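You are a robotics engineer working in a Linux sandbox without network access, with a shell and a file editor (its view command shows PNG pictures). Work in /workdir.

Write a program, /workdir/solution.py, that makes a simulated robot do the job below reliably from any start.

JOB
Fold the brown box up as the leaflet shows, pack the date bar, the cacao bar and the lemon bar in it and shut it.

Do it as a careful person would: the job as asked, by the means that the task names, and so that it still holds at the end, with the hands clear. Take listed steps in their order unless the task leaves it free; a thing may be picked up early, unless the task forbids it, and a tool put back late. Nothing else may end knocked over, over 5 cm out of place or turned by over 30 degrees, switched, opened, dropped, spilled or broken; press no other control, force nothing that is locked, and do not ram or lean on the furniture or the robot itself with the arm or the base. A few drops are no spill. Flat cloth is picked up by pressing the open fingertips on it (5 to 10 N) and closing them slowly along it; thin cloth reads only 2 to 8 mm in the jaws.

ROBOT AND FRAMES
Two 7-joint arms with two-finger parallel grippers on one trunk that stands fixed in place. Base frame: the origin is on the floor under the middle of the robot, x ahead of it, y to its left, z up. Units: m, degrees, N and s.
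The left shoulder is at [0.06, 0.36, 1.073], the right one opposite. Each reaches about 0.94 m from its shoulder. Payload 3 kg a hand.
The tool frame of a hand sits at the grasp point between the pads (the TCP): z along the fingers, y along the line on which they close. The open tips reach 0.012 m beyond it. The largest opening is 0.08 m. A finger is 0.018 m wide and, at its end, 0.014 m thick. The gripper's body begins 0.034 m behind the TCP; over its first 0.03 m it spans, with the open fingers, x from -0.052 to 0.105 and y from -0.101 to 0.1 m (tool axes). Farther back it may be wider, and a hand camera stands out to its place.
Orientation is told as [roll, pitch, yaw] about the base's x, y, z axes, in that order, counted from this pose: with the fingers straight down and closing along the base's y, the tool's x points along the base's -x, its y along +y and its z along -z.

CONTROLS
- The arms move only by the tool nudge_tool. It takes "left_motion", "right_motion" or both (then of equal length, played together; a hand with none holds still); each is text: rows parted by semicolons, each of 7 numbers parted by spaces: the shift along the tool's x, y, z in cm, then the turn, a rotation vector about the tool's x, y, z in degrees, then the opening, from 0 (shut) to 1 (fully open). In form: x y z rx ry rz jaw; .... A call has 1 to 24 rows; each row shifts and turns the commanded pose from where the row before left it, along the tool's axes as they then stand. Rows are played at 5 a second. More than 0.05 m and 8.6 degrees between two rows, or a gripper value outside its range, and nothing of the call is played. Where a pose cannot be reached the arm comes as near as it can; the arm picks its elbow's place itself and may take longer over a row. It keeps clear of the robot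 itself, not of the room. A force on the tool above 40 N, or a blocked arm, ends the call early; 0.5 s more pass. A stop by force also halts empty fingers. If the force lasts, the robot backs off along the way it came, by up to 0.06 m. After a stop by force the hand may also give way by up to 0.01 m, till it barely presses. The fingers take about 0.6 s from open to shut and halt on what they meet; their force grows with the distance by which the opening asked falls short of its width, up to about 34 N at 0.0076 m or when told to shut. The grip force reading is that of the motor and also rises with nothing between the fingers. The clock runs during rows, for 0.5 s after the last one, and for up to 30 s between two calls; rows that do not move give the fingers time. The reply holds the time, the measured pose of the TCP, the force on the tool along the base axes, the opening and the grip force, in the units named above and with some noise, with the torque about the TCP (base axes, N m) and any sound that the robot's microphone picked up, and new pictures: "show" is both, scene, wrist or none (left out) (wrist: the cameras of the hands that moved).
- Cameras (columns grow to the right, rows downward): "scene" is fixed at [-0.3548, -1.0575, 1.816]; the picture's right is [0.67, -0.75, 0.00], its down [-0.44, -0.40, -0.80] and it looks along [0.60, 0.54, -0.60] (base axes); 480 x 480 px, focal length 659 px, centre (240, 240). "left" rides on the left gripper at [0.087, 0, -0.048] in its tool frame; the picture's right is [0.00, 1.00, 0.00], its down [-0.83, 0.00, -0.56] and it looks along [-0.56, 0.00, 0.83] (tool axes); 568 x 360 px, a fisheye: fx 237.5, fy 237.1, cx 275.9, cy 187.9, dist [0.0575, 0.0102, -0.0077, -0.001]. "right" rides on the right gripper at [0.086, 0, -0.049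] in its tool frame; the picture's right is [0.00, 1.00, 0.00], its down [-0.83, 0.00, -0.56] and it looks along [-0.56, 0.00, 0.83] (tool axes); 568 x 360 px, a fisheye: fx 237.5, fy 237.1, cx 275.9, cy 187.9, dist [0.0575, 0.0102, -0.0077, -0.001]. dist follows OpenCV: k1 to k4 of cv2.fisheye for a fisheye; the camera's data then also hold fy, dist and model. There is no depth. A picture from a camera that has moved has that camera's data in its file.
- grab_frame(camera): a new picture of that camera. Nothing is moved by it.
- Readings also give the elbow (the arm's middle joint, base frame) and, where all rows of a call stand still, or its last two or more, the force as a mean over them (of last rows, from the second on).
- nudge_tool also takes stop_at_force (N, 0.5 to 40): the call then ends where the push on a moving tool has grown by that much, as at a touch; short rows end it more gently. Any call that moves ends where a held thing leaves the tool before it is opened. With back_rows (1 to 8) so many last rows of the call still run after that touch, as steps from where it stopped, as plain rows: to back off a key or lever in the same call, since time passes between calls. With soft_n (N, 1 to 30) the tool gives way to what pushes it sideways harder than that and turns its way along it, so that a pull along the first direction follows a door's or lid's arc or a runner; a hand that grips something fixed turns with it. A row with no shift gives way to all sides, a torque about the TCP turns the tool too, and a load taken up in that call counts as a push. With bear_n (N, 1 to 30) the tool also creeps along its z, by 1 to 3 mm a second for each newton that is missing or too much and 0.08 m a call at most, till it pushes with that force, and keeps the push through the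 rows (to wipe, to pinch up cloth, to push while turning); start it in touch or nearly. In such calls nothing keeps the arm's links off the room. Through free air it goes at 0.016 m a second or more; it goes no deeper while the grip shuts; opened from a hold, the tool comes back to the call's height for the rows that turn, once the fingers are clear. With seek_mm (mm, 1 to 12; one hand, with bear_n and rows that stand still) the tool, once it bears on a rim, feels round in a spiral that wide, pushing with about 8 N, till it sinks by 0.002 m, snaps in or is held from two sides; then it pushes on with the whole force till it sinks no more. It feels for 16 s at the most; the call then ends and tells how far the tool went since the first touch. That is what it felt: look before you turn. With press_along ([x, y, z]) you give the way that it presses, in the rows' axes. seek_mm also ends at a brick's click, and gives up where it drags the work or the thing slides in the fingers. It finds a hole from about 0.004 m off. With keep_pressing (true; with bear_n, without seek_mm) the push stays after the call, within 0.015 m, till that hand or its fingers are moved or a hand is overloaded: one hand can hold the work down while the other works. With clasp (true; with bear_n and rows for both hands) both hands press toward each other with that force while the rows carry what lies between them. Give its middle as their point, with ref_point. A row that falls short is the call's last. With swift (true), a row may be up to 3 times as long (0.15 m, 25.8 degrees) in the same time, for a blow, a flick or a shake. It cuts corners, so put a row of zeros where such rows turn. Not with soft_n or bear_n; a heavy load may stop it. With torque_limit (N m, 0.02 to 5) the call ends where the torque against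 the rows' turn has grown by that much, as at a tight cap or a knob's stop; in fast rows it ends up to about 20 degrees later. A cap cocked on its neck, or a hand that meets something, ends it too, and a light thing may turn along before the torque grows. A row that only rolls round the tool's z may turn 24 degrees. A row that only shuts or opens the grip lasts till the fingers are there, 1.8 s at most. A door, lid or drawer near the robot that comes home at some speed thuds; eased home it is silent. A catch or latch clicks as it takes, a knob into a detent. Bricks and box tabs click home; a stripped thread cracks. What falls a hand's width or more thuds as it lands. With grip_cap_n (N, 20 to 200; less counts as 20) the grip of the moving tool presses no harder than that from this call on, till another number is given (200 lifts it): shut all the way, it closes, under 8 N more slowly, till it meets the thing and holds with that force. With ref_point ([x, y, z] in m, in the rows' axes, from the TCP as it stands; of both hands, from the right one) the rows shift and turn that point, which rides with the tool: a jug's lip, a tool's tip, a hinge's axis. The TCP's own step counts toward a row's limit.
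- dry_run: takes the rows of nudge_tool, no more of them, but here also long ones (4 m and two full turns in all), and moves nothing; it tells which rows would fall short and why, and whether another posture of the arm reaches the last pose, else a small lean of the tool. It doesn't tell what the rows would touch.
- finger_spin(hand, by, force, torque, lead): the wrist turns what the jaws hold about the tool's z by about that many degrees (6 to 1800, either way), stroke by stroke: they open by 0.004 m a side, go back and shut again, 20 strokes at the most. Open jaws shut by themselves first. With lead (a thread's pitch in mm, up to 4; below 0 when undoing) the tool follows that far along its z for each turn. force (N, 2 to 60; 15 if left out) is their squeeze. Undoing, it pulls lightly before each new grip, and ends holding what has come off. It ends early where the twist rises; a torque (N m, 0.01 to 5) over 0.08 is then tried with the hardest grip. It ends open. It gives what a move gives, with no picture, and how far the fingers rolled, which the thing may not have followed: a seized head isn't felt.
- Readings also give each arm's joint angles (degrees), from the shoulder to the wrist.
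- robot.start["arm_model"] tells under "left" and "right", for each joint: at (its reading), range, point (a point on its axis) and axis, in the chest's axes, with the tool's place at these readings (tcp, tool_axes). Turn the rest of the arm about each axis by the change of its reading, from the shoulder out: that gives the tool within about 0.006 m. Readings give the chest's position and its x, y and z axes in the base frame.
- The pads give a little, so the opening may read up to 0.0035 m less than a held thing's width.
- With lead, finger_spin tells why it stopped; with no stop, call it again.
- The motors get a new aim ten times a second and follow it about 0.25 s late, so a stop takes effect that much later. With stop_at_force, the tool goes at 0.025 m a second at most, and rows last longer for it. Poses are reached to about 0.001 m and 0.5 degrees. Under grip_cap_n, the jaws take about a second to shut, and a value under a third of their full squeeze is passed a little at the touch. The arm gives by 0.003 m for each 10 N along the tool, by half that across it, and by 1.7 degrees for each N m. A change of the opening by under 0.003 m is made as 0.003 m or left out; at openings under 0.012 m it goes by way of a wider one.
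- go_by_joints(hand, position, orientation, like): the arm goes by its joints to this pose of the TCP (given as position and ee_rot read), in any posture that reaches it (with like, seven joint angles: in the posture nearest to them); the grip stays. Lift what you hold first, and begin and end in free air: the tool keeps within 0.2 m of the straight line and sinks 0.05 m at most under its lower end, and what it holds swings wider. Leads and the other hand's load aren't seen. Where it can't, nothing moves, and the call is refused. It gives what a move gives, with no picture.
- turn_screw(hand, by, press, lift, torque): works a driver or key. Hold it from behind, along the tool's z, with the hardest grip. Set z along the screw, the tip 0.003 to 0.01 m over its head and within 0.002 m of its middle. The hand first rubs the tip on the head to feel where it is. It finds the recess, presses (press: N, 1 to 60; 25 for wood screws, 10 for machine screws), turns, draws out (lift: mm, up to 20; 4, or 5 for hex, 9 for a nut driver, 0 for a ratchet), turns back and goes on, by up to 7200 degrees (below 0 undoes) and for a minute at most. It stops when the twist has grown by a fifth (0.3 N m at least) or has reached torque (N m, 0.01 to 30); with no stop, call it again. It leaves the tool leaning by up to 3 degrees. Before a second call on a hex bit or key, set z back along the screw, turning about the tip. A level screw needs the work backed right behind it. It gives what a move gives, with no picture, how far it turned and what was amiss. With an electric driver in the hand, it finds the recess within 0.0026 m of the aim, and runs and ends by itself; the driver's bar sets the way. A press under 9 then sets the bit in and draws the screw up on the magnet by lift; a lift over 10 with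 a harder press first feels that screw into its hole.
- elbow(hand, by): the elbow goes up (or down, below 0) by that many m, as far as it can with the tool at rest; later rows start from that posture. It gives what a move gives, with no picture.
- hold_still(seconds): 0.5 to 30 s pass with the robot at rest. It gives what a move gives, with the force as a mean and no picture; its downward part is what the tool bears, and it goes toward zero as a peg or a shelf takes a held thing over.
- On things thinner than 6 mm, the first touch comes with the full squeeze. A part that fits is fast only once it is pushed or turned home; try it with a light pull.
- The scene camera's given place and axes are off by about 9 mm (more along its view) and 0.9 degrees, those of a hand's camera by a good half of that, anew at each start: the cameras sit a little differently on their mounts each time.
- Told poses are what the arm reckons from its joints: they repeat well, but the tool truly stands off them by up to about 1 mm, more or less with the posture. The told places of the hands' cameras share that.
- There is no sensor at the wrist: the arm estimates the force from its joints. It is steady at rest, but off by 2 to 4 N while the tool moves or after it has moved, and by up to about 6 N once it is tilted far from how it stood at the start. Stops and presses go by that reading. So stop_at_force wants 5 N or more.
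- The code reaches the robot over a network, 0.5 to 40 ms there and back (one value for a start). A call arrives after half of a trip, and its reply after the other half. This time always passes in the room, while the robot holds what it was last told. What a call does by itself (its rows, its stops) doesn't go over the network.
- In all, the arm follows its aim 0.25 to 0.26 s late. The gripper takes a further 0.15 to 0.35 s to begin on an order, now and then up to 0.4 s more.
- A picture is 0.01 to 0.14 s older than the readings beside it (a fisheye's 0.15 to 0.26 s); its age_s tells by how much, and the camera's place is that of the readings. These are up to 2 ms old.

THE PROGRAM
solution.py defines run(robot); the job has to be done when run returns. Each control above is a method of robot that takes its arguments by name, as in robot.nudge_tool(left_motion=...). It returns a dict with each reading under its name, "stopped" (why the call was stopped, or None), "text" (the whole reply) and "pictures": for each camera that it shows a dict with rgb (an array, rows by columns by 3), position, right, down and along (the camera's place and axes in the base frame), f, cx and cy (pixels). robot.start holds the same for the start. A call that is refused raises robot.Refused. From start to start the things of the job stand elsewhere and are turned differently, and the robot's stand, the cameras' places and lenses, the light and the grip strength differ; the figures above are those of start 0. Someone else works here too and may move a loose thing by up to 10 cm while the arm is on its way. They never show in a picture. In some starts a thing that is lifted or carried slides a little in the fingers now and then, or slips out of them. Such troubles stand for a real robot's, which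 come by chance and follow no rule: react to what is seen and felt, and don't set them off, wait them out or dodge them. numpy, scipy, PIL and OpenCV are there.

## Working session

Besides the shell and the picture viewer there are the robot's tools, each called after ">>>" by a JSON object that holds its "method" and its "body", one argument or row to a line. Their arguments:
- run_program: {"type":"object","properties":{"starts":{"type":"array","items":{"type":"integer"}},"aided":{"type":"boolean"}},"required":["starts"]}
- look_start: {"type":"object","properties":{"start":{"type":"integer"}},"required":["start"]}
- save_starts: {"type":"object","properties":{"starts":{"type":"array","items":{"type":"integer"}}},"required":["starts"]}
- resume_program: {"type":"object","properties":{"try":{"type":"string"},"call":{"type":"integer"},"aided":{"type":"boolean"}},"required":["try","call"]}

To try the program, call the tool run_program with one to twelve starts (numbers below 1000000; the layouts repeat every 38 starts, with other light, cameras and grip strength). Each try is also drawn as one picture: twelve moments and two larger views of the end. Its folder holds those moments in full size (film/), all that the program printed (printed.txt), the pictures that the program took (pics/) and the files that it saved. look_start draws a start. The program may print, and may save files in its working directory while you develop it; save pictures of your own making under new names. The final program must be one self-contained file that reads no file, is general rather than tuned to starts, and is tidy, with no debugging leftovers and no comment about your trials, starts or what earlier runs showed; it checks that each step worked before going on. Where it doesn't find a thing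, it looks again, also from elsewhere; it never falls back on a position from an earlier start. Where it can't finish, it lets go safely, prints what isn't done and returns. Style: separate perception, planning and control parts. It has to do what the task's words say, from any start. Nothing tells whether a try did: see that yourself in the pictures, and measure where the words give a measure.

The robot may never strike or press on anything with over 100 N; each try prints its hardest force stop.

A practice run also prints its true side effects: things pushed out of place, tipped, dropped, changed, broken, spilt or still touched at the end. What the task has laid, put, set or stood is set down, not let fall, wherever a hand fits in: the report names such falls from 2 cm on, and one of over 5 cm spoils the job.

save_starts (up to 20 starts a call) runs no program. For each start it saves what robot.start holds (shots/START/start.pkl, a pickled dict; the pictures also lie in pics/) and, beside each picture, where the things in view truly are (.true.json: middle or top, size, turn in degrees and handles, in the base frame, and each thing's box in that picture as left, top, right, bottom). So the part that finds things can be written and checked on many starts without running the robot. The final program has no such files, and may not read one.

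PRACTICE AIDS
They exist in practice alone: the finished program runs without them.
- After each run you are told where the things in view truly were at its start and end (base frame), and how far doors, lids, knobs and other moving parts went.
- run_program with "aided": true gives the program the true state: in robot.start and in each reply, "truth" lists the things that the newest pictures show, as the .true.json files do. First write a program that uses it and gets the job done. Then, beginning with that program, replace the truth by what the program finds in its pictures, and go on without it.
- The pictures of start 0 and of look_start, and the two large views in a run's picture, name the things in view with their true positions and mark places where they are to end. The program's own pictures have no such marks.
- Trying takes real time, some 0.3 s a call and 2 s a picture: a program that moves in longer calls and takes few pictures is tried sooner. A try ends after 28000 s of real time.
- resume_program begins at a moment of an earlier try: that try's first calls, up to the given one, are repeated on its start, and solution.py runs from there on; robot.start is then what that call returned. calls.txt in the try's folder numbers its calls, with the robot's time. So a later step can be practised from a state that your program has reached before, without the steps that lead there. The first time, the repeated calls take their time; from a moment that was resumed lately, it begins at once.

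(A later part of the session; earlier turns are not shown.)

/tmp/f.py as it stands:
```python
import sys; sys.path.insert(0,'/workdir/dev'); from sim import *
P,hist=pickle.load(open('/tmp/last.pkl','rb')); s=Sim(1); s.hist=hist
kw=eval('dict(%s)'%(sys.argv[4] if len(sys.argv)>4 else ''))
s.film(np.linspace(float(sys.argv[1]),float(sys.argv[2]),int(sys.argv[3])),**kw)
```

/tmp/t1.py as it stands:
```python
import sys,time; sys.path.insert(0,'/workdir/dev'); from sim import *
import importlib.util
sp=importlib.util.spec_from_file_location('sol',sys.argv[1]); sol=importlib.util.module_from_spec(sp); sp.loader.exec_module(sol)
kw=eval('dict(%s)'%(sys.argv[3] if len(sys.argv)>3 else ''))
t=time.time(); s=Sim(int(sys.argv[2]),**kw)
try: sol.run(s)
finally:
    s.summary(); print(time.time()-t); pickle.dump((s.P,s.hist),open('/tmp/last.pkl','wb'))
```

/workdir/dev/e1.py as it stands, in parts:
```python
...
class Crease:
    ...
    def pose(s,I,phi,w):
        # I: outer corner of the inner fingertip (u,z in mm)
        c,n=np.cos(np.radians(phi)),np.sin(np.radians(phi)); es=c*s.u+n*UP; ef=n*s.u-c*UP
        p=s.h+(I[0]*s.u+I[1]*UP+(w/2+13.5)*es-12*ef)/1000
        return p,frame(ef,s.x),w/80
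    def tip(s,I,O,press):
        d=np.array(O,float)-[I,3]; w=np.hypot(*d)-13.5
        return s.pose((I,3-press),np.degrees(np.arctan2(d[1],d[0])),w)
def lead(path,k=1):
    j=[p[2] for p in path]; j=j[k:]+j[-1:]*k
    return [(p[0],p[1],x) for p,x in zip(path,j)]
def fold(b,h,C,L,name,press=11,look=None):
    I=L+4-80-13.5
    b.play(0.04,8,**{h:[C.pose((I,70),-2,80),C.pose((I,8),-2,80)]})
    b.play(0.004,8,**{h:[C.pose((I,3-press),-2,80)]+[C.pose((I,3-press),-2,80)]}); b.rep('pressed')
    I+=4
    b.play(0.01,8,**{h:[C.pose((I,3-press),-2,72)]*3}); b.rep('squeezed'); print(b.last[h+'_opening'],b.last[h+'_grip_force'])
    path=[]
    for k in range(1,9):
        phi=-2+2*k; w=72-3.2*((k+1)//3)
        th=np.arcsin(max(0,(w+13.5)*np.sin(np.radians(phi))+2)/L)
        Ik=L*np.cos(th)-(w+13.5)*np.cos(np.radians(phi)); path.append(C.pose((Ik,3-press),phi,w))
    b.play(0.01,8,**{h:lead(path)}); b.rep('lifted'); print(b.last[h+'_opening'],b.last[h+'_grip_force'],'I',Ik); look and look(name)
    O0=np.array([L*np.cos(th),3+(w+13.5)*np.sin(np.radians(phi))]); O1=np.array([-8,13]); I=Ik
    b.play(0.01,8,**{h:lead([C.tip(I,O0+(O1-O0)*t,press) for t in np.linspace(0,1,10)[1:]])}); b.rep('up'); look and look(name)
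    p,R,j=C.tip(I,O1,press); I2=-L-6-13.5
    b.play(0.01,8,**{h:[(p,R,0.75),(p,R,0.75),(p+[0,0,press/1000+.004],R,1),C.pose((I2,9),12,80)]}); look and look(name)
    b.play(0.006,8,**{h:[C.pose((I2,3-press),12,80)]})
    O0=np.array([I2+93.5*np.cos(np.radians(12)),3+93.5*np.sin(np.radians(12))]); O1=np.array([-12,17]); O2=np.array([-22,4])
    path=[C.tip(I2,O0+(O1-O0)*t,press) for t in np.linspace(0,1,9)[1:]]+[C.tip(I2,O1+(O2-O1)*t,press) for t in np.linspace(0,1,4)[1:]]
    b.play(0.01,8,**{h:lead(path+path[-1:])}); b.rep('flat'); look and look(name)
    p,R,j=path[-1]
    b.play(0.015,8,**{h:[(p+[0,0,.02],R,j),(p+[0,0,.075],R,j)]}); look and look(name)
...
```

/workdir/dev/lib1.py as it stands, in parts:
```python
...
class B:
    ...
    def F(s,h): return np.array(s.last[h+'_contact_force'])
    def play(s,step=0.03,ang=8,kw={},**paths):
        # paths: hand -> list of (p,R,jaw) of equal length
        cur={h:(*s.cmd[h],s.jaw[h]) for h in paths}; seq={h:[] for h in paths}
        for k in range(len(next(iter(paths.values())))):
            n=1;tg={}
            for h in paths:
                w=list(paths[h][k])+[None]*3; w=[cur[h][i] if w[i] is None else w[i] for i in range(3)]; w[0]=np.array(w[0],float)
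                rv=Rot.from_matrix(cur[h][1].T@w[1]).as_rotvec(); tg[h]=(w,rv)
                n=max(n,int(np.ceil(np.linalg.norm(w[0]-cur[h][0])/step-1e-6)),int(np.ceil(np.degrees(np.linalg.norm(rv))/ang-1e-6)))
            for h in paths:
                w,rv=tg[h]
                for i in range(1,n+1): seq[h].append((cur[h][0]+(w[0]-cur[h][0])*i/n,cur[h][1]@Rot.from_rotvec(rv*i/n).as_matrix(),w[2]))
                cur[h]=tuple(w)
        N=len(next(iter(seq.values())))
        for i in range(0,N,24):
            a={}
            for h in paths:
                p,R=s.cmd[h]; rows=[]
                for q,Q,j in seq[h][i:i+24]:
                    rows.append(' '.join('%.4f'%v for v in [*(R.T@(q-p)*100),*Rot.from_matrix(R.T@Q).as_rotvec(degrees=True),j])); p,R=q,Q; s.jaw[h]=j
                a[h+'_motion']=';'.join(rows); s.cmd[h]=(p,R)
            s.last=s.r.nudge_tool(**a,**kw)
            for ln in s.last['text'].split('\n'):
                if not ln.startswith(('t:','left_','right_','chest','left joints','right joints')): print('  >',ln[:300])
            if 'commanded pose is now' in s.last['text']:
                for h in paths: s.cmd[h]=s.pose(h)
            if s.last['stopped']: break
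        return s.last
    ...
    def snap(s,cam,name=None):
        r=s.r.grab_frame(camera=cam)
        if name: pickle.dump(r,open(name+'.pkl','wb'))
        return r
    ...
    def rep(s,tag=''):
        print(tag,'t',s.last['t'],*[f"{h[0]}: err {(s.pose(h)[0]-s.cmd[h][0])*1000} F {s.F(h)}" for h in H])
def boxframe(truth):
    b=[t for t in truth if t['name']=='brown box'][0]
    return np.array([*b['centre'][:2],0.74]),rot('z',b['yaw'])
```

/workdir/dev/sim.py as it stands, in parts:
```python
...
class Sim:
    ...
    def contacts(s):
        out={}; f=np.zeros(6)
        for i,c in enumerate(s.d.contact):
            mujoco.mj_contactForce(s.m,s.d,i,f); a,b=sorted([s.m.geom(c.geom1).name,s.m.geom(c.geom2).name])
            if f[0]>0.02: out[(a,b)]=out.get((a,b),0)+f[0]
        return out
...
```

```bash
cd /workdir; python3 - <<'E'
import re
s=open('dev/lib1.py').read()
s=s.replace("""print(tag,'t',s.last['t'],*[f"{h[0]}: err {(s.pose(h)[0]-s.cmd[h][0])*1000} F {s.F(h)}" for h in H])""",
"""print(tag,'t',s.last['t'],*[f"{h[0]}: err {((s.pose(h)[0]-s.cmd[h][0])*1000).round(1)} rot {Rot.from_matrix(s.pose(h)[1]@s.cmd[h][1].T).as_rotvec(degrees=True).round(1)} F {s.F(h)} w {s.last[h+'_opening']*1000:.1f} g {s.last[h+'_grip_force']:.1f}" for h in H if h in s.used])
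        if hasattr(s.r,'contacts'): print('      ',{k[0]+'|'+k[1]:round(float(v),1) for k,v in s.r.contacts().items() if v>.3})""")
s=s.replace("s.n=0","s.used=()").replace("        cur={h:(*s.cmd","        s.used=tuple(paths); cur={h:(*s.cmd")
open('dev/lib1.py','w').write(s)
E
sed -i "s/print(b.last\[h+'_opening'\],b.last\[h+'_grip_force'\],'I',Ik); //; s/; print(b.last\[h+'_opening'\],b.last\[h+'_grip_force'\])//" dev/e1.py
cat dev/lib1.py dev/e1.py > solution.py;  python3 /tmp/t1.py solution.py 1 "box=(0.66,-0.2,180)" | head -30; python3 /tmp/f.py 4.9 8.1 8 "az=90,el=2,span=0.14,centre=(0.75,-0.2,0.76)"
```

```text
pressed t 4.9 r: err [ 0.7  0.2 11.7] rot [-0.1 -0.3  0. ] F [-6.1 -1.5 18.1] w 79.9 g 2.2
       {'base|table': 2.5, 'left_side|table': 1.0, 'front_wall|table': 0.8, 'back_wall|table': 1.0, 'right_finger-1|table': 11.1, 'date|table': 0.5, 'cacao|table': 0.5, 'lemon|table': 0.5, 'base|right_finger1': 5.7}
squeezed t 6.0 r: err [ 2.1  0.4 11.5] rot [ 0.  -0.2 -0. ] F [-1.4 -1.  15.2] w 72.0 g 0.9
       {'base|table': 7.1, 'right_side|table': 0.8, 'left_side|table': 2.9, 'front_wall|table': 2.5, 'back_wall|table': 2.7, 'date|table': 0.5, 'cacao|table': 0.5, 'lemon|table': 0.5, 'base|right_finger1': 16.1}
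lifted t 8.1 r: err [-0.3  0.5 11.1] rot [ 0.  -0.1  0.1] F [-6.7 -1.  16.9] w 62.4 g 0.8
       {'base|table': 7.5, 'right_side|table': 0.9, 'left_side|table': 3.1, 'front_wall|table': 2.4, 'back_wall|table': 3.1, 'date|table': 0.5, 'cacao|table': 0.5, 'lemon|table': 0.5, 'base|right_finger1': 17.1}
    left side 0.1 [np.float64(0.6638), np.float64(-0.1998), np.float64(0.7415)] 179.8 0.0
up t 10.4 r: err [ 5.5  0.5 11.2] rot [ 0.1 -0.7  0.1] F [ 5.4 -0.5 14. ] w 15.2 g 4.7
       {'base|table': 5.4, 'right_side|table': 0.5, 'left_side|table': 2.3, 'front_wall|table': 1.6, 'back_wall|table': 2.2, 'date|table': 0.5, 'cacao|table': 0.5, 'lemon|table': 0.5, 'base|right_finger1': 12.1}
    left side 0.1 [np.float64(0.6609), np.float64(-0.1998), np.float64(0.7415)] 179.8 0.0
    left side -0.0 [np.float64(0.6344), np.float64(-0.2009), np.float64(0.7415)] -179.1 0.0
flat t 16.1 r: err [ 5.9  0.5 11.5] rot [ 0.1 -0.7 -0. ] F [ 6.   1.  15.2] w 27.3 g 3.1
       {'base|table': 7.2, 'right_side|table': 0.8, 'left_side|table': 3.0, 'left_front_ear|table': 0.3, 'front_wall|table': 2.2, 'back_wall|table': 2.8, 'date|table': 0.5, 'cacao|table': 0.5, 'lemon|table': 0.5, 'base|right_finger1': 16.6}
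    left side 0.1 [np.float64(0.6359), np.float64(-0.2007), np.float64(0.7415)] -179.3 0.0
    left side -0.0 [np.float64(0.6342), np.float64(-0.2009), np.float64(0.7415)] -179.2 0.0
pressed t 21.2 r: err [ 1.9  0.3 10.8] rot [ 0.1 -0.8 -0. ] F [-2.8 -1.6 18. ] w 79.9 g 1.1
       {'base|table': 6.7, 'right_side|table': 2.6, 'left_side|table': 0.9, 'front_wall|table': 1.9, 'back_wall|table': 2.8, 'date|table': 0.5, 'cacao|table': 0.5, 'lemon|table': 0.5, 'base|right_finger-1': 14.8}
squeezed t 22.3 r: err [ 3.   0.5 10.7] rot [ 0.1 -0.9 -0. ] F [-1.2 -0.1 15. ] w 72.0 g 0.2
       {'base|table': 7.3, 'right_side|table': 3.0, 'left_side|table': 0.8, 'front_wall|table': 2.0, 'back_wall|table': 3.1, 'date|table': 0.5, 'cacao|table': 0.5, 'lemon|table': 0.5, 'base|right_finger-1': 16.6}
lifted t 24.4 r: err [ 5.2  0.6 10.4] rot [ 0.1 -0.9 -0. ] F [ 3.2  0.6 13.8] w 62.4 g 0.3
       {'base|table': 6.6, 'right_side|table': 2.7, 'left_side|table': 0.8, 'front_wall|table': 2.1, 'back_wall|table': 2.5, 'date|table': 0.5, 'cacao|table': 0.5, 'lemon|table': 0.5, 'base|right_finger-1': 14.6}
    right side 0.1 [np.float64(0.6375), np.float64(-0.2011), np.float64(0.7415)] -179.5 0.0
up t 26.7 r: err [-0.8  0.8 10.9] rot [ 0.  -0.3  0.1] F [-6.6 -0.2 17.1] w 15.2 g 5.7
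       {'base|table': 7.7, 'right_side|table': 3.3, 'left_side|table': 0.8, 'front_wall|table': 2.4, 'back_wall|table': 2.9, 'date|table': 0.5, 'cacao|table': 0.5, 'lemon|table': 0.5, 'base|right_finger-1': 17.4}
    right side 0.1 [np.float64(0.6383), np.float64(-0.2009), np.float64(0.7415)] -179.4 0.0
    right side 0.1 [np.float64(0.6629), np.float64(-0.2013), np.float64(0.7415)] 179.6 0.0
flat t 32.4 r: err [-0.4  0.7 10.9] rot [ 0.1 -0.5  0.1] F [-6.8 -0.  19.1] w 27.3 g 3.3
       {'base|table': 7.9, 'right_side|table': 3.4, 'left_side|table': 0.8, 'front_wall|table': 2.5, 'back_wall|table': 3.0, 'date|table': 0.5, 'cacao|table': 0.5, 'lemon|table': 0.5, 'base|right_finger-1': 17.8}
    right side 0.1 [np.float64(0.6653), np.float64(-0.201), np.float64(0.7415)] 179.6 0.0
    right side 0.1 [np.float64(0.6654), np.float64(-0.201), np.float64(0.7415)] 179.6 0.0Exception ignored on flushing sys.stdout:
BrokenPipeError: [Errno 32] Broken pipe
```

View /workdir/dev/v/f.png

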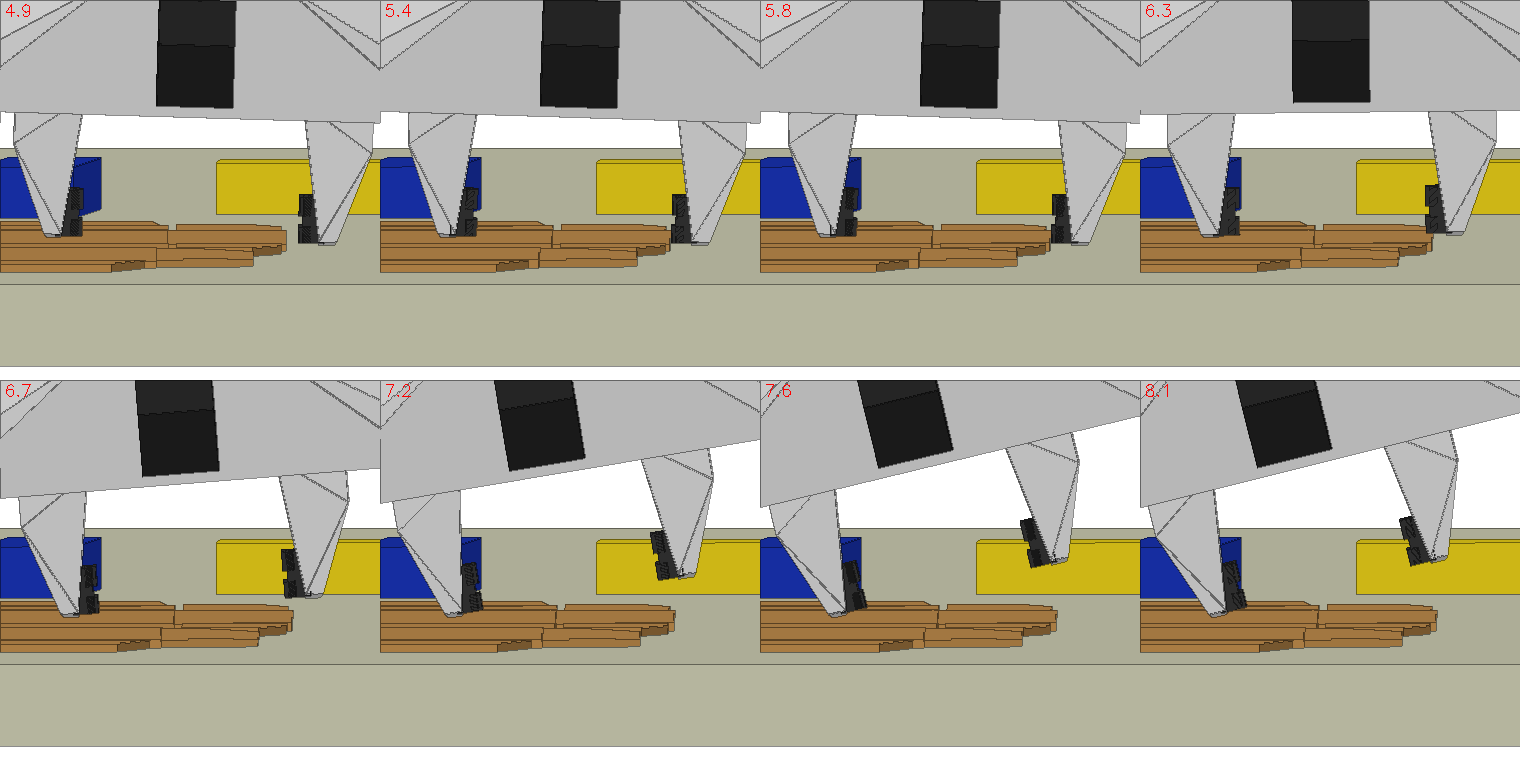

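```bash
cd /workdir; python3 - <<'E'
s=open('dev/e1.py').read()
s=s[:s.index('def fold(')]
s+='''
def lift(b,h,C,L,name,var,press,look):
    I=L+4-80-13.5; P0=-3
    b.play(0.04,8,**{h:[C.pose((I,70),P0,80),C.pose((I,9),P0,80)]})
    b.play(0.005,8,**{h:[C.pose((I,3-press),P0,80)]}); b.rep('pressed %s %s %g'%(name,var,press))
    I+=4; w=72
    b.play(0.01,8,**{h:[C.pose((I,3-press),P0,w)]*3}); b.rep('squeezed')
    def at(phi,w):
        th=np.arcsin(min(.9,max(0,(w+13.5)*np.sin(np.radians(phi))+3)/L))
        Ik=L*np.cos(th)-(w+13.5)*np.cos(np.radians(phi)); return C.pose((Ik,3-press),phi,w),Ik,th
    if var=='A':
        for phi in (0,3,6,10,14):
            w-=3.2; b.play(0.01,8,**{h:[at(phi-3,w)[0]]*2+[at(phi,w)[0]]}); b.rep('phi %g'%phi)
            if phi in(3,): look(name)
    elif var=='B':
        path=[]
        for phi in (-3,-3,-3,0,3,6,9,12,15,16):
            w-=3.2; path.append(at(phi,w)[0])
        b.play(0.01,8,**{h:path}); b.rep('lifted')
    else:
        p,R,j=at(P0,w)[0]
        b.play(0.01,8,dict(grip_cap_n=20),**{h:[(p,R,j-.06)]*3}); b.rep('capped'); w=b.last[h+'_opening']*1000
        b.play(0.01,8,**{h:[at(phi,w)[0][:2]+(j-.1,) for phi in range(-1,15,3)]}); b.rep('lifted'); phi=14; w=b.last[h+'_opening']*1000
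    look(name)
    _,I,th=at(phi,w)
    O0=np.array([L*np.cos(th),3+(w+13.5)*np.sin(np.radians(phi))]); O1=np.array([max(-3,I+30),13])
    path=[C.tip(I,O0+(O1-O0)*t,press) for t in np.linspace(0,1,8)[1:]]
    b.play(0.01,8,**{h:lead(path)}); b.rep('up'); look(name)
    p,R,j=path[-1]
    b.play(0.01,8,**{h:[(p+[0,0,press/2000],R,j),(p+[0,0,press/1000],R,0.7),(p+[0,0,press/1000+.002],R,1),(p+[0,0,press/1000+.002],R,1)]})
    b.play(0.03,8,**{h:[(p+[0,0,.08],R,1)]}); look(name)
def run(robot):
    b=B(robot); T=robot.start['truth']; o,Rb=boxframe(T)
    var='A' if o[1]>-0.168 else 'B' if o[0]<0.655 else 'C'
    def look(name):
        nonlocal T
        T=b.snap('right')['truth']; d={t['name']:t for t in T}; x=d.get('brown box',{})
        print('   ANGLE',name,d.get('brown box '+name,{}).get('now'),x.get('centre'),x.get('yaw'),x.get('tilt'))
    for name,h,u,cam,L,press in [('left side',(-81.5,0),(-1,0),(0,1),43.5,16 if var=='C' else 11),('lid flap',(0,247.4),(0,1),(1,0),35.6,19 if var=='C' else 16)]:
        if any(t['name']=='brown box' for t in T): o,Rb=boxframe(T)
        lift(b,'right',Crease(o,Rb,h,u,cam),L,name,var,press,look)
'''
open('dev/e2.py','w').write(s)
E
cat dev/lib1.py dev/e2.py > solution.py; for s in 1 19 9; do python3 /tmp/t1.py solution.py $s | grep -v "^       {" | cut -c1-170; done
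```

```text
pressed left side A 11 t 4.5 r: err [ 0.7  0.3 13.3] rot [-0.1 -0.5  0. ] F [-8.5 -2.2 19.9] w 79.8 g 4.2
squeezed t 5.6 r: err [ 4.2  0.  12.7] rot [-0.1 -0.8  0. ] F [-0.  -1.3 15.7] w 72.0 g 0.3
phi 0 t 6.7 r: err [ 3.3  0.2 11.5] rot [ 0.1 -0.3 -0. ] F [ 1.7 -0.5 13.9] w 68.8 g 0.8
phi 3 t 7.8 r: err [ 1.9  0.4 11.3] rot [ 0.1 -0.2 -0. ] F [-0.8 -1.9 14.5] w 65.6 g 0.2
   ANGLE left side 0.1 [np.float64(0.6427), np.float64(-0.163), np.float64(0.7415)] 175.9 0.0
phi 6 t 8.9 r: err [ 0.9  0.6 11.2] rot [-0.  -0.1  0.1] F [-2.1 -0.9 15.5] w 62.4 g 0.8
phi 10 t 10.0 r: err [ 0.8  0.6 11.2] rot [ 0.1 -0.2  0.1] F [-3.7 -1.5 15.4] w 59.2 g 0.4
phi 14 t 11.1 r: err [ 1.   0.7 11.2] rot [ 0.1 -0.2  0.1] F [-3.1 -1.2 15.5] w 56.0 g 0.3
   ANGLE left side 0.1 [np.float64(0.6463), np.float64(-0.163), np.float64(0.7415)] 175.8 0.0
up t 13.0 r: err [ 5.8  0.4 11.2] rot [ 0.  -0.8  0.1] F [ 6.1 -1.  14. ] w 17.9 g 4.7
   ANGLE left side 0.1 [np.float64(0.6445), np.float64(-0.1629), np.float64(0.7415)] 175.7 0.0
   ANGLE left side -0.0 [np.float64(0.6205), np.float64(-0.1625), np.float64(0.7415)] 177.0 0.0
pressed lid flap A 16 t 20.2 r: err [ 1.4  0.6 18.8] rot [-0.1 -0.7 -0.5] F [-7.2  2.9 31.6] w 79.9 g 1.7
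squeezed t 21.3 r: err [ 1.3 -2.7 18.3] rot [-0.2 -0.8 -0.5] F [-6.7 -3.1 29.7] w 72.0 g 0.9
phi 0 t 22.4 r: err [ 1.8 -2.  15.9] rot [ 0.4 -0.7  0.2] F [-4.5 -4.  24.1] w 68.7 g 1.8
phi 3 t 23.5 r: err [ 2.3 -0.1 15.8] rot [ 0.5 -0.7  0.2] F [-4.3 -1.  23.8] w 65.5 g 1.1
   ANGLE lid flap 0.1 [np.float64(0.6206), np.float64(-0.1633), np.float64(0.7415)] 177.0 0.0
phi 6 t 24.6 r: err [ 2.6  1.  15.7] rot [ 0.6 -0.7  0.2] F [-2.6  0.4 24.4] w 62.4 g 0.9
phi 10 t 25.7 r: err [ 2.9  1.5 15.6] rot [ 0.7 -0.7  0.2] F [-3.8  1.  24.7] w 59.1 g 1.3
phi 14 t 26.8 r: err [ 3.   1.8 15.6] rot [ 0.8 -0.6  0.2] F [-3.3  1.6 24.9] w 55.9 g 2.0
   ANGLE lid flap 0.1 [np.float64(0.6207), np.float64(-0.166), np.float64(0.7415)] 177.1 0.0
up t 28.7 r: err [ 3.4 -4.8 15.9] rot [ 0.4 -0.6  0.1] F [-1.6 -8.4 25.5] w 22.4 g 7.2
   ANGLE lid flap 0.1 [np.float64(0.6209), np.float64(-0.1704), np.float64(0.7415)] 177.1 0.0
   ANGLE lid flap -0.0 [np.float64(0.6214), np.float64(-0.1566), np.float64(0.7415)] 177.0 0.0
sim t 31.1 calls 22  min arm gap 0.245 (t=0.9) maxF 32 latched False 
 odd touches {} 
 {'right side': 0.0, 'left side': 0.0, 'right front ear': -0.0, 'left front ear': -0.0, 'right back ear': -0.0, 'left back ear': 0.0, 'front wall': -0.0, 'wall top': -0.0
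11.920007228851318
pressed left side B 11 t 4.7 r: err [ 0.6  0.3 13.3] rot [-0.1 -0.5  0. ] F [-8.  -2.2 20.5] w 79.8 g 4.4
squeezed t 5.8 r: err [ 4.2  0.5 12.7] rot [ 0.  -0.8  0. ] F [-0.1 -1.2 15.3] w 72.0 g 0.3
lifted t 8.3 r: err [-0.   0.7 11.1] rot [ 0.  -0.2  0. ] F [-5.2 -0.6 16. ] w 40.0 g 0.4
   ANGLE left side 0.1 [np.float64(0.6519), np.float64(-0.1719), np.float64(0.7415)] -177.4 0.0
up t 10.2 r: err [ 5.5  0.9 11.2] rot [ 0.1 -0.8  0.1] F [ 5.8  0.2 13.7] w 17.9 g 4.6
   ANGLE left side 0.1 [np.float64(0.6502), np.float64(-0.1722), np.float64(0.7415)] -177.3 0.0
   ANGLE left side 0.0 [np.float64(0.6394), np.float64(-0.1732), np.float64(0.7415)] -176.7 0.0
pressed lid flap B 16 t 17.4 r: err [ 1.4  1.  18.7] rot [-0.2 -0.6 -0.4] F [-8.2  2.8 29.4] w 79.9 g 2.5
squeezed t 18.5 r: err [ 1.6 -2.4 18.2] rot [-0.3 -0.7 -0.4] F [-5.5 -2.2 26.8] w 72.0 g 0.1
lifted t 21.0 r: err [ 3.2  5.7 15.7] rot [ 0.8 -0.7  0.3] F [-3.3  9.3 24.5] w 40.1 g 0.9
   ANGLE lid flap 0.1 [np.float64(0.6403), np.float64(-0.1799), np.float64(0.7415)] -176.6 0.0
up t 22.9 r: err [ 4.1 -3.3 16. ] rot [ 0.3 -0.7  0.1] F [-0.  -6.3 23.4] w 17.8 g 6.1
   ANGLE lid flap 0.1 [np.float64(0.6406), np.float64(-0.1846), np.float64(0.7415)] -176.5 0.0
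   ANGLE lid flap -0.0 [np.float64(0.6396), np.float64(-0.1685), np.float64(0.7415)] -176.7 0.0
sim t 25.3 calls 14  min arm gap 0.319 (t=2.5) maxF 30 latched False 
 odd touches {} 
 {'right side': 0.1, 'left side': -0.0, 'right front ear': -0.0, 'left front ear': -0.0, 'right back ear': -0.0, 'left back ear': 0.0, 'front wall': -0.0, 'wall top': -0.
9.188607215881348
pressed left side C 16 t 4.9 r: err [ 0.6  0.1 18.3] rot [-0.1 -0.5  0. ] F [-11.7  -2.8  28.3] w 79.6 g 6.7
squeezed t 6.0 r: err [ 4.8  0.3 17.5] rot [-0.1 -1.  -0.1] F [-3.1 -1.5 21.4] w 71.9 g 1.6
capped t 7.1 r: err [ 6.2  0.4 17.4] rot [ 0.  -1.  -0.1] F [ 0.5 -1.1 22.2] w 67.3 g 1.3
lifted t 8.8 r: err [ 6.8  0.4 16.2] rot [ 0.1 -0.8 -0. ] F [ 7.9 -0.  19.1] w 63.7 g 5.4
   ANGLE left side 0.1 [np.float64(0.6665), np.float64(-0.173), np.float64(0.7415)] -178.0 0.0
up t 10.7 r: err [ 8.   0.6 16.4] rot [ 0.1 -1.1  0.1] F [ 7.9 -0.2 20.4] w 21.8 g 6.5
   ANGLE left side 0.1 [np.float64(0.6673), np.float64(-0.1728), np.float64(0.7415)] -178.1 0.0
   ANGLE left side 0.0 [np.float64(0.6587), np.float64(-0.1733), np.float64(0.7415)] -178.0 0.0
pressed lid flap C 19 t 17.9 r: err [ 1.3  0.6 21.6] rot [-0.3 -0.6 -0.6] F [-9.9  2.8 33.8] w 79.9 g 2.5
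squeezed t 19.0 r: err [ 1.4 -2.9 21.1] rot [-0.4 -0.6 -0.5] F [-7.4 -2.4 31.3] w 72.0 g 0.2
capped t 20.1 r: err [ 1.5 -4.4 20.9] rot [-0.5 -0.7 -0.5] F [-7.9 -3.1 32.8] w 67.3 g 1.3
lifted t 21.8 r: err [ 2.4 -6.2 18.4] rot [ 0.3 -0.6  0.2] F [-3.5 -9.8 26.5] w 63.6 g 7.6
   ANGLE lid flap 0.1 [np.float64(0.6589), np.float64(-0.1737), np.float64(0.7415)] -178.0 0.0
up t 23.7 r: err [ 3.4 -5.7 19. ] rot [ 0.3 -0.7  0.1] F [-2.6 -9.  28. ] w 30.8 g 7.1
   ANGLE lid flap 0.1 [np.float64(0.6595), np.float64(-0.1754), np.float64(0.7415)] -177.9 0.0
   ANGLE lid flap -0.0 [np.float64(0.6586), np.float64(-0.1663), np.float64(0.7415)] -178.1 0.0
sim t 25.9 calls 16  min arm gap 0.236 (t=12.7) maxF 35 latched False 
 odd touches {} 
 {'right side': 0.1, 'left side': -0.0, 'right front ear': -0.0, 'left front ear': -0.0, 'right back ear': -0.0, 'left back ear': 0.0, 'front wall': -0.0, 'wall top': -0.
9.233270645141602
```

```bash
cd /workdir; sed -i 's/P0=-3/P0=-1.7/; s/I+=4; w=72/I+=5; w=70/; s/for phi in (-3,-3,-3,0,3,6,9,12,15,16)/for phi in (P0,P0,P0,1,4,7,10,13,16,17)/; s/at(phi-3,w)/at(max(P0,phi-3),w)/' dev/e2.py; cat dev/lib1.py dev/e2.py > solution.py; for s in 19 9; do python3 /tmp/t1.py solution.py $s | cut -c1-270 | sed "s/'[a-z_]*|table': [0-9.]*, //g"; done
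```

```text
pressed left side B 11 t 4.7 r: err [ 0.7  0.3 11.4] rot [ 0.  -0.1  0.1] F [-3.6 -1.3 18. ] w 80.1 g 1.6
       {'base|right_finger1': 16.7}
squeezed t 5.8 r: err [ 1.8  0.5 11.5] rot [ 0.  -0.2 -0. ] F [-1.7 -0.9 15.3] w 70.1 g 1.0
       {'base|right_finger1': 16.2}
lifted t 8.3 r: err [-0.1  0.9 11.1] rot [ 0.  -0.2 -0. ] F [-5.3 -0.4 16. ] w 38.0 g 0.3
       {'base|right_finger1': 16.9}
   ANGLE left side 0.1 [np.float64(0.6518), np.float64(-0.1721), np.float64(0.7415)] -177.4 0.0
up t 10.2 r: err [ 5.6  1.  11.2] rot [ 0.1 -0.8  0.1] F [ 5.8  0.3 13.7] w 17.9 g 4.6
       {'base|right_finger1': 12.2}
   ANGLE left side 0.1 [np.float64(0.6506), np.float64(-0.1724), np.float64(0.7415)] -177.3 0.0
   ANGLE left side -0.0 [np.float64(0.6338), np.float64(-0.174), np.float64(0.7415)] -176.6 0.0
pressed lid flap B 16 t 17.4 r: err [ 1.3  0.4 16.4] rot [ 0.  -0.6 -0.1] F [-7.   1.  25.9] w 79.9 g 1.3
       {'right_finger-1|table': 17.9, 'lid|right_finger1': 7.8}
squeezed t 18.5 r: err [ 1.8 -0.9 16.2] rot [ 0.2 -0.6 -0.1] F [-3.8 -1.5 23.7] w 70.2 g 4.5
       {'right_finger-1|table': 7.9, 'lid|right_finger1': 17.3, 'lid_flap|right_pad-1_1':
lifted t 21.0 r: err [ 3.6  5.9 15.7] rot [ 0.8 -0.6  0.3] F [-2.7  9.6 24.6] w 38.0 g 0.8
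       {'lid|right_finger1': 24.4}
   ANGLE lid flap 0.1 [np.float64(0.6355), np.float64(-0.1817), np.float64(0.7415)] -176.3 0.0
up t 22.9 r: err [ 4.4 -3.2 16. ] rot [ 0.3 -0.7  0.1] F [ 0.4 -6.2 23.4] w 17.8 g 6.1
       {'lid|right_finger1': 24.0}
   ANGLE lid flap 0.1 [np.float64(0.6357), np.float64(-0.1861), np.float64(0.7415)] -176.3 0.0
   ANGLE lid flap -0.0 [np.float64(0.6347), np.float64(-0.1718), np.float64(0.7415)] -176.4 0.0
sim t 25.3 calls 14  min arm gap 0.319 (t=2.5) maxF 28 latched False 
 odd touches {} 
 {'right side': 0.0, 'left side': -0.0, 'right front ear': -0.0, 'left front ear': -0.0, 'right back ear': -0.0, 'left back ear': 0.0, 'front wall': 0.0, 'wall top': -0.0, 'inner wall': -0.0, 'back wall': 0.0, 'lid': 0.0, 'right lid wing': -0.0, 'left lid wing': -0.0, '
10.562719345092773
pressed left side C 16 t 4.9 r: err [ 0.8  0.1 16.4] rot [-0.   0.   0.1] F [-5.6 -1.3 25.8] w 80.1 g 2.1
       {'right_finger-1|table': 1.2, 'base|right_finger1': 23.0}
squeezed t 6.0 r: err [ 2.2  0.4 16.4] rot [ 0.  -0.2 -0. ] F [-3.9 -1.1 21.8] w 70.1 g 1.9
       {'base|right_finger1': 23.5}
capped t 7.1 r: err [ 1.7  0.4 16.5] rot [ 0.  -0.1  0.1] F [-5.2 -1.3 23.9] w 65.3 g 2.6
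       {'base|right_finger1': 23.8}
lifted t 8.8 r: err [ 3.1  0.6 16. ] rot [ 0.  -0.5 -0. ] F [ 0.7 -0.5 21. ] w 61.9 g 2.1
       {'base|right_finger1': 22.5}
   ANGLE left side 0.1 [np.float64(0.6647), np.float64(-0.1732), np.float64(0.7415)] -177.9 0.0
up t 10.7 r: err [ 8.2  0.8 16.3] rot [ 0.1 -1.   0.1] F [ 8.  -0.  20.3] w 19.8 g 6.7
       {'base|right_finger1': 19.6}
   ANGLE left side 0.3 [np.float64(0.6674), np.float64(-0.1729), np.float64(0.7415)] -178.2 0.0
   ANGLE left side 0.2 [np.float64(0.6574), np.float64(-0.1737), np.float64(0.7415)] -177.9 0.0
pressed lid flap C 19 t 17.9 r: err [ 1.3 -0.4 19.4] rot [ 0.  -0.6 -0.1] F [-8.4  0.2 30.2] w 80.0 g 0.5
       {'right_finger-1|table': 18.2, 'lid|right_finger1': 11.9}
squeezed t 19.0 r: err [ 1.9 -1.2 19.2] rot [ 0.2 -0.7 -0.2] F [-5.1 -1.5 28. ] w 70.2 g 3.5
       {'right_finger-1|table': 9.6, 'lid|right_finger1': 20.1, 'lid_flap|right_pad-1_1':
capped t 20.1 r: err [ 2.2 -0.9 19.2] rot [ 0.3 -0.7 -0.2] F [-5.5  0.3 29.8] w 65.4 g 3.6
       {'right_finger-1|table': 5.2, 'lid|right_finger1': 24.2, 'lid_flap|right_pad-1_1'
lifted t 21.8 r: err [ 2.8 -3.2 18.4] rot [ 0.4 -0.6  0.2] F [-3.2 -5.3 26.4] w 61.7 g 5.4
       {'lid|right_finger1': 27.7}
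   ANGLE lid flap 0.1 [np.float64(0.658), np.float64(-0.1731), np.float64(0.7415)] -177.8 0.0
up t 23.7 r: err [ 3.8 -4.7 18.9] rot [ 0.3 -0.7  0.1] F [-2.1 -7.5 27.9] w 28.7 g 6.5
       {'lid|right_finger1': 28.2}
   ANGLE lid flap 0.1 [np.float64(0.6586), np.float64(-0.1762), np.float64(0.7415)] -177.7 0.0
   ANGLE lid flap -0.0 [np.float64(0.6574), np.float64(-0.1633), np.float64(0.7415)] -177.9 0.0
sim t 25.9 calls 16  min arm gap 0.237 (t=12.7) maxF 31 latched False 
 odd touches {} 
 {'right side': 0.0, 'left side': 0.2, 'right front ear': -0.0, 'left front ear': -0.0, 'right back ear': -0.0, 'left back ear': -0.0, 'front wall': 0.0, 'wall top': -0.0, 'inner wall': -0.0, 'back wall': -0.0, 'lid': 0.0, 'right lid wing': -0.0, 'left lid wing': -0.0, 
10.45081639289856
```

>>> {"method": "run_program", "body": {
  "starts": [1,19,9],
  "aided": true
}}

```text
start 1: the program crashed; ended at 4 s after 3 calls; force stops 0; side effects: bar box is still touched; picture: runs/012_start1/film.png
truly, at the start (base frame, m): brown box middle [0.642, -0.163, 0.741], turned 176.0 degrees; date bar middle [0.613, 0.154, 0.749], turned 143.0 degrees; brown box inside top [0.642, -0.164, 0.743], turned 176.0 degrees; cacao bar middle [0.695, 0.129, 0.749], turned 174.0 degrees; lemon bar middle [0.808, 0.141, 0.749], turned -93.0 degrees; brown box right side middle [0.539, -0.156, 0.741], turned to 0.0 degrees (shut 90.0, open 0.0); pothos cutting middle [0.669, 0.285, 0.824], turned -20.0 degrees; brown box right front ear middle [0.546, -0.061, 0.741], turned to -0.0 degrees (shut 90.0, open 0.0); brown box right back ear middle [0.533, -0.248, 0.741], turned to 0.0 degrees (shut 90.0, open 0.0); pothos cutting middle [0.723, 0.285, 0.824], turned 20.0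 degrees; brown box front wall middle [0.648, -0.07, 0.741], turned to -0.0 degrees (shut 90.0, open 0.0); brown box back wall middle [0.636, -0.256, 0.741], turned to -0.0 degrees (shut 90.0, open 0.0); brown box wall top middle [0.65, -0.045, 0.741], turned to -0.0 degrees (shut 90.0, open 0.0); glass tube middle [0.669, 0.375, 0.813], turned -90.0 degrees; brown box inner wall middle [0.652, -0.02, 0.741], turned to 0.0 degrees (shut 90.0, open 0.0); brown box right lid wing middle [0.537, -0.34, 0.741], turned to 0.0 degrees (shut 90.0, open 0.0)
truly, at the end (base frame, m): brown box middle [0.642, -0.163, 0.741], turned 176.0 degrees; date bar middle [0.613, 0.154, 0.749], turned 143.0 degrees; brown box inside top [0.642, -0.164, 0.743], turned 176.0 degrees; cacao bar middle [0.695, 0.129, 0.749], turned 174.0 degrees; lemon bar middle [0.808, 0.141, 0.749], turned -93.0 degrees; brown box left side middle [0.745, -0.17, 0.741], turned to 0.0 degrees (shut 90.0, open 0.0); brown box left back ear middle [0.739, -0.262, 0.741], turned to 0.0 degrees (shut 90.0, open 0.0); brown box left front ear middle [0.751, -0.074, 0.742], turned to 0.0 degrees (shut 90.0, open 0.0); brown box back wall middle [0.636, -0.256, 0.741], turned to 0.0 degrees (shut 90.0, open 0.0); brown box front wall middle [0.648, -0.069, 0.741], turned to 0.0 degrees (shut 90.0, open 0.0); brown box wall top middle [0.65, -0.045, 0.742], turned to -0.0 degrees (shut 90.0, open 0.0); brown box inner wall middle [0.652, -0.02, 0.742], turned to -0.0 degrees (shut 90.0, open 0.0); brown box left lid wing middle [0.723, -0.352, 0.742], turned to 0.0 degrees (shut 90.0, open 0.0); brown box right side middle [0.539, -0.156, 0.741], turned to 0.0 degrees (shut 90.0, open 0.0); brown box lid middle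 [0.63, -0.343, 0.742], turned to -0.0 degrees (shut 90.0, open 0.0); brown box right back ear middle [0.533, -0.248, 0.741], turned to 0.0 degrees (shut 90.0, open 0.0)
truly, parts that move: brown box right side turns from 90 (shut) to 0 (open) degrees: 0 at the start, 0 to 0 on the way, 0 at the end; brown box right front ear turns from 90 (shut) to 0 (open) degrees: -0 at the start, -0 to -0 on the way, -0 at the end; brown box right back ear turns from 90 (shut) to 0 (open) degrees: 0 at the start, 0 to 0 on the way, 0 at the end; brown box front wall turns from 90 (shut) to 0 (open) degrees: -0 at the start, -0 to -0 on the way, 0 at the end; brown box back wall turns from 90 (shut) to 0 (open) degrees: -0 at the start, -0 to -0 on the way, 0 at the end; brown box wall top turns from 90 (shut) to 0 (open) degrees: -0 at the start, -0 to -0 on the way, -0 at the end; brown box inner wall turns from 90 (shut) to 0 (open) degrees: 0 at the start, 0 to 0 on the way, -0 at the end; brown box right lid wing turns from 90 (shut) to 0 (open) degrees: 0 at the start, 0 to 0 on the way, 0 at the end
pressed left side A 11 t 4.5 r: err [ 0.4 -0.3 11. ] rot [-0.1 -0.1  0. ] F [-9.7 -4.4 23. ] w 80.0 g 0.0
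Traceback (most recent call last):
  File "solution.py", line 119, in run
    lift(b,'right',Crease(o,Rb,h,u,cam),L,name,var,press,look)
    ~~~~^^^^^^^^^^^^^^^^^^^^^^^^^^^^^^^^^^^^^^^^^^^^^^^^^^^^^^
  File "solution.py", line 83, in lift
    b.play(0.005,8,**{h:[C.pose((I,3-press),P0,80)]}); b.rep('pressed %s %s %g'%(name,var,press))
                                                       ~~~~~^^^^^^^^^^^^^^^^^^^^^^^^^^^^^^^^^^^^^
  File "solution.py", line 60, in rep
    if hasattr(s.r,'contacts'): print('      ',{k[0]+'|'+k[1]:round(float(v),1) for k,v in s.r.contacts().items() if v>.3})
                                                                                           ~~~~~~~~~~~~^^
Refused: no such method

start 19: the program crashed; ended at 5 s after 3 calls; force stops 0; side effects: bar box is still touched; picture: runs/012_start19/film.png
truly, at the start (base frame, m): brown box middle [0.642, -0.173, 0.741], turned -177.0 degrees; date bar middle [0.815, 0.136, 0.749], turned -36.0 degrees; brown box inside top [0.642, -0.175, 0.743], turned -177.0 degrees; cacao bar middle [0.638, 0.212, 0.749], turned 73.0 degrees; lemon bar middle [0.629, 0.1, 0.749], turned -161.0 degrees; pothos cutting middle [0.669, 0.285, 0.824], turned -20.0 degrees; pothos cutting middle [0.723, 0.285, 0.824], turned 20.0 degrees; glass tube middle [0.669, 0.375, 0.813], turned -90.0 degrees; glass tube middle [0.723, 0.375, 0.813], turned -90.0 degrees; pothos cutting middle [0.777, 0.285, 0.824], turned -5.0 degrees; cutting holder middle [0.75, 0.285, 0.777], turned -90.0 degrees; glass tube middle [0.777, 0.375, 0.813], turned -90.0 degrees; pothos cutting middle [0.831, 0.285, 0.824], turned 10.0 degrees; tube holder middle [0.75, 0.375, 0.755], turned -90.0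 degrees; brown box right back ear middle [0.544, -0.271, 0.741], turned to 0.0 degrees (shut 90.0, open 0.0); brown box right side middle [0.539, -0.179, 0.741], turned to 0.0 degrees (shut 90.0, open 0.0)
truly, at the end (base frame, m): brown box middle [0.642, -0.173, 0.741], turned -177.0 degrees; date bar middle [0.815, 0.136, 0.749], turned -36.0 degrees; brown box inside top [0.642, -0.175, 0.743], turned -177.0 degrees; cacao bar middle [0.638, 0.212, 0.749], turned 73.0 degrees; lemon bar middle [0.629, 0.1, 0.749], turned -161.0 degrees; brown box left side middle [0.745, -0.168, 0.741], turned to 0.0 degrees (shut 90.0, open 0.0); brown box left back ear middle [0.749, -0.26, 0.741], turned to 0.0 degrees (shut 90.0, open 0.0); brown box left front ear middle [0.739, -0.073, 0.742], turned to 0.0 degrees (shut 90.0, open 0.0); brown box front wall middle [0.637, -0.08, 0.741], turned to 0.0 degrees (shut 90.0, open 0.0); brown box back wall middle [0.647, -0.266, 0.741], turned to 0.0 degrees (shut 90.0, open 0.0); brown box wall top middle [0.635, -0.055, 0.742], turned to -0.0 degrees (shut 90.0, open 0.0); brown box inner wall middle [0.634, -0.031, 0.742], turned to -0.0 degrees (shut 90.0, open 0.0); brown box left lid wing middle [0.745, -0.352, 0.742], turned to 0.0 degrees (shut 90.0, open 0.0); brown box right side middle [0.539, -0.179, 0.741], turned to 0.0 degrees (shut 90.0, open 0.0); pothos cutting middle [0.669, 0.285, 0.824], turned -20.0 degrees; brown box lid middle [0.652, -0.354, 0.742], turned to -0.0 degrees (shut 90.0, open 0.0)
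truly, parts that move: brown box right back ear turns from 90 (shut) to 0 (open) degrees: 0 at the start, 0 to 0 on the way, 0 at the end; brown box right side turns from 90 (shut) to 0 (open) degrees: 0 at the start, 0 to 0 on the way, 0 at the end; brown box left side turns from 90 (shut) to 0 (open) degrees: 0 at the start, 0 to 0 on the way, 0 at the end; brown box left back ear turns from 90 (shut) to 0 (open) degrees: 0 at the start, 0 to 0 on the way, 0 at the end; brown box left front ear turns from 90 (shut) to 0 (open) degrees: -0 at the start, -0 to -0 on the way, 0 at the end; brown box front wall turns from 90 (shut) to 0 (open) degrees: -0 at the start, -0 to -0 on the way, 0 at the end; brown box back wall turns from 90 (shut) to 0 (open) degrees: -0 at the start, -0 to -0 on the way, 0 at the end; brown box wall top turns from 90 (shut) to 0 (open) degrees: -0 at the start, -0 to -0 on the way, -0 at the end
pressed left side B 11 t 4.8 r: err [-0.  -0.1 10.5] rot [-0.2 -0.   0.1] F [-9.6 -3.8 20.8] w 79.9 g 0.0
Traceback (most recent call last):
  File "solution.py", line 119, in run
    lift(b,'right',Crease(o,Rb,h,u,cam),L,name,var,press,look)
    ~~~~^^^^^^^^^^^^^^^^^^^^^^^^^^^^^^^^^^^^^^^^^^^^^^^^^^^^^^
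  File "solution.py", line 83, in lift
    b.play(0.005,8,**{h:[C.pose((I,3-press),P0,80)]}); b.rep('pressed %s %s %g'%(name,var,press))
                                                       ~~~~~^^^^^^^^^^^^^^^^^^^^^^^^^^^^^^^^^^^^^
  File "solution.py", line 60, in rep
    if hasattr(s.r,'contacts'): print('      ',{k[0]+'|'+k[1]:round(float(v),1) for k,v in s.r.contacts().items() if v>.3})
                                                                                           ~~~~~~~~~~~~^^
Refused: no such method

start 9: the program crashed; ended at 5 s after 3 calls; force stops 0; side effects: bar box is still touched; picture: runs/012_start9/film.png
truly, at the start (base frame, m): brown box middle [0.666, -0.173, 0.741], turned -178.0 degrees; date bar middle [0.617, 0.122, 0.749], turned 123.0 degrees; brown box inside top [0.666, -0.175, 0.743], turned -178.0 degrees; cacao bar middle [0.859, 0.13, 0.749], turned 46.0 degrees; lemon bar middle [0.734, 0.106, 0.749], turned 115.0 degrees; pothos cutting middle [0.669, 0.285, 0.824], turned -20.0 degrees; pothos cutting middle [0.723, 0.285, 0.824], turned 20.0 degrees; glass tube middle [0.669, 0.375, 0.813], turned -90.0 degrees; pothos cutting middle [0.777, 0.285, 0.824], turned -5.0 degrees; brown box back wall middle [0.669, -0.266, 0.741], turned to -0.0 degrees (shut 90.0, open 0.0); brown box right back ear middle [0.567, -0.269, 0.741], turned to 0.0 degrees (shut 90.0, open 0.0); cutting holder middle [0.75, 0.285, 0.777], turned -90.0 degrees; brown box lid middle [0.672, -0.354, 0.741], turned to 0.0 degrees (shut 90.0, open 0.0); brown box right lid wing middle [0.579, -0.36, 0.741], turned to 0.0 degrees (shut 90.0, open 0.0); brown box inner wall middle [0.662, -0.031, 0.741], turned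 to 0.0 degrees (shut 90.0, open 0.0); glass tube middle [0.723, 0.375, 0.813], turned -90.0 degrees
truly, at the end (base frame, m): brown box middle [0.667, -0.173, 0.741], turned -178.0 degrees; date bar middle [0.617, 0.122, 0.749], turned 123.0 degrees; brown box inside top [0.667, -0.175, 0.743], turned -178.0 degrees; cacao bar middle [0.859, 0.13, 0.749], turned 46.0 degrees; lemon bar middle [0.734, 0.106, 0.749], turned 115.0 degrees; brown box left side middle [0.77, -0.17, 0.741], turned to 0.0 degrees (shut 90.0, open 0.0); brown box left back ear middle [0.773, -0.262, 0.741], turned to 0.0 degrees (shut 90.0, open 0.0); brown box left front ear middle [0.767, -0.075, 0.742], turned to 0.0 degrees (shut 90.0, open 0.0); brown box front wall middle [0.664, -0.08, 0.741], turned to 0.0 degrees (shut 90.0, open 0.0); brown box back wall middle [0.67, -0.266, 0.741], turned to 0.0 degrees (shut 90.0, open 0.0); brown box wall top middle [0.663, -0.055, 0.742], turned to -0.0 degrees (shut 90.0, open 0.0); brown box inner wall middle [0.663, -0.031, 0.742], turned to -0.0 degrees (shut 90.0, open 0.0); brown box left lid wing middle [0.766, -0.354, 0.742], turned to 0.0 degrees (shut 90.0, open 0.0); brown box right side middle [0.564, -0.176, 0.741], turned to 0.0 degrees (shut 90.0, open 0.0); brown box lid middle [0.673, -0.354, 0.742], turned to -0.0 degrees (shut 90.0, open 0.0); box leaflet middle [0.948, -0.238, 0.873], turned -81.0 degrees
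truly, parts that move: brown box back wall turns from 90 (shut) to 0 (open) degrees: -0 at the start, -0 to -0 on the way, 0 at the end; brown box right back ear turns from 90 (shut) to 0 (open) degrees: 0 at the start, 0 to 0 on the way, 0 at the end; brown box lid turns from 90 (shut) to 0 (open) degrees: 0 at the start, 0 to 0 on the way, -0 at the end; brown box right lid wing turns from 90 (shut) to 0 (open) degrees: 0 at the start, 0 to 0 on the way, 0 at the end; brown box inner wall turns from 90 (shut) to 0 (open) degrees: 0 at the start, 0 to 0 on the way, -0 at the end; brown box left side turns from 90 (shut) to 0 (open) degrees: 0 at the start, 0 to 0 on the way, 0 at the end; brown box left back ear turns from 90 (shut) to 0 (open) degrees: 0 at the start, 0 to 0 on the way, 0 at the end; brown box left front ear turns from 90 (shut) to 0 (open) degrees: -0 at the start, -0 to -0 on the way, 0 at the end
pressed left side C 16 t 4.8 r: err [ 0.4  0.3 16.2] rot [-0.1 -0.1  0.2] F [-14.   -5.7  30.4] w 79.7 g 0.0
Traceback (most recent call last):
  File "solution.py", line 119, in run
    lift(b,'right',Crease(o,Rb,h,u,cam),L,name,var,press,look)
    ~~~~^^^^^^^^^^^^^^^^^^^^^^^^^^^^^^^^^^^^^^^^^^^^^^^^^^^^^^
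  File "solution.py", line 83, in lift
    b.play(0.005,8,**{h:[C.pose((I,3-press),P0,80)]}); b.rep('pressed %s %s %g'%(name,var,press))
                                                       ~~~~~^^^^^^^^^^^^^^^^^^^^^^^^^^^^^^^^^^^^^
  File "solution.py", line 60, in rep
    if hasattr(s.r,'contacts'): print('      ',{k[0]+'|'+k[1]:round(float(v),1) for k,v in s.r.contacts().items() if v>.3})
                                                                                           ~~~~~~~~~~~~^^
Refused: no such method
```

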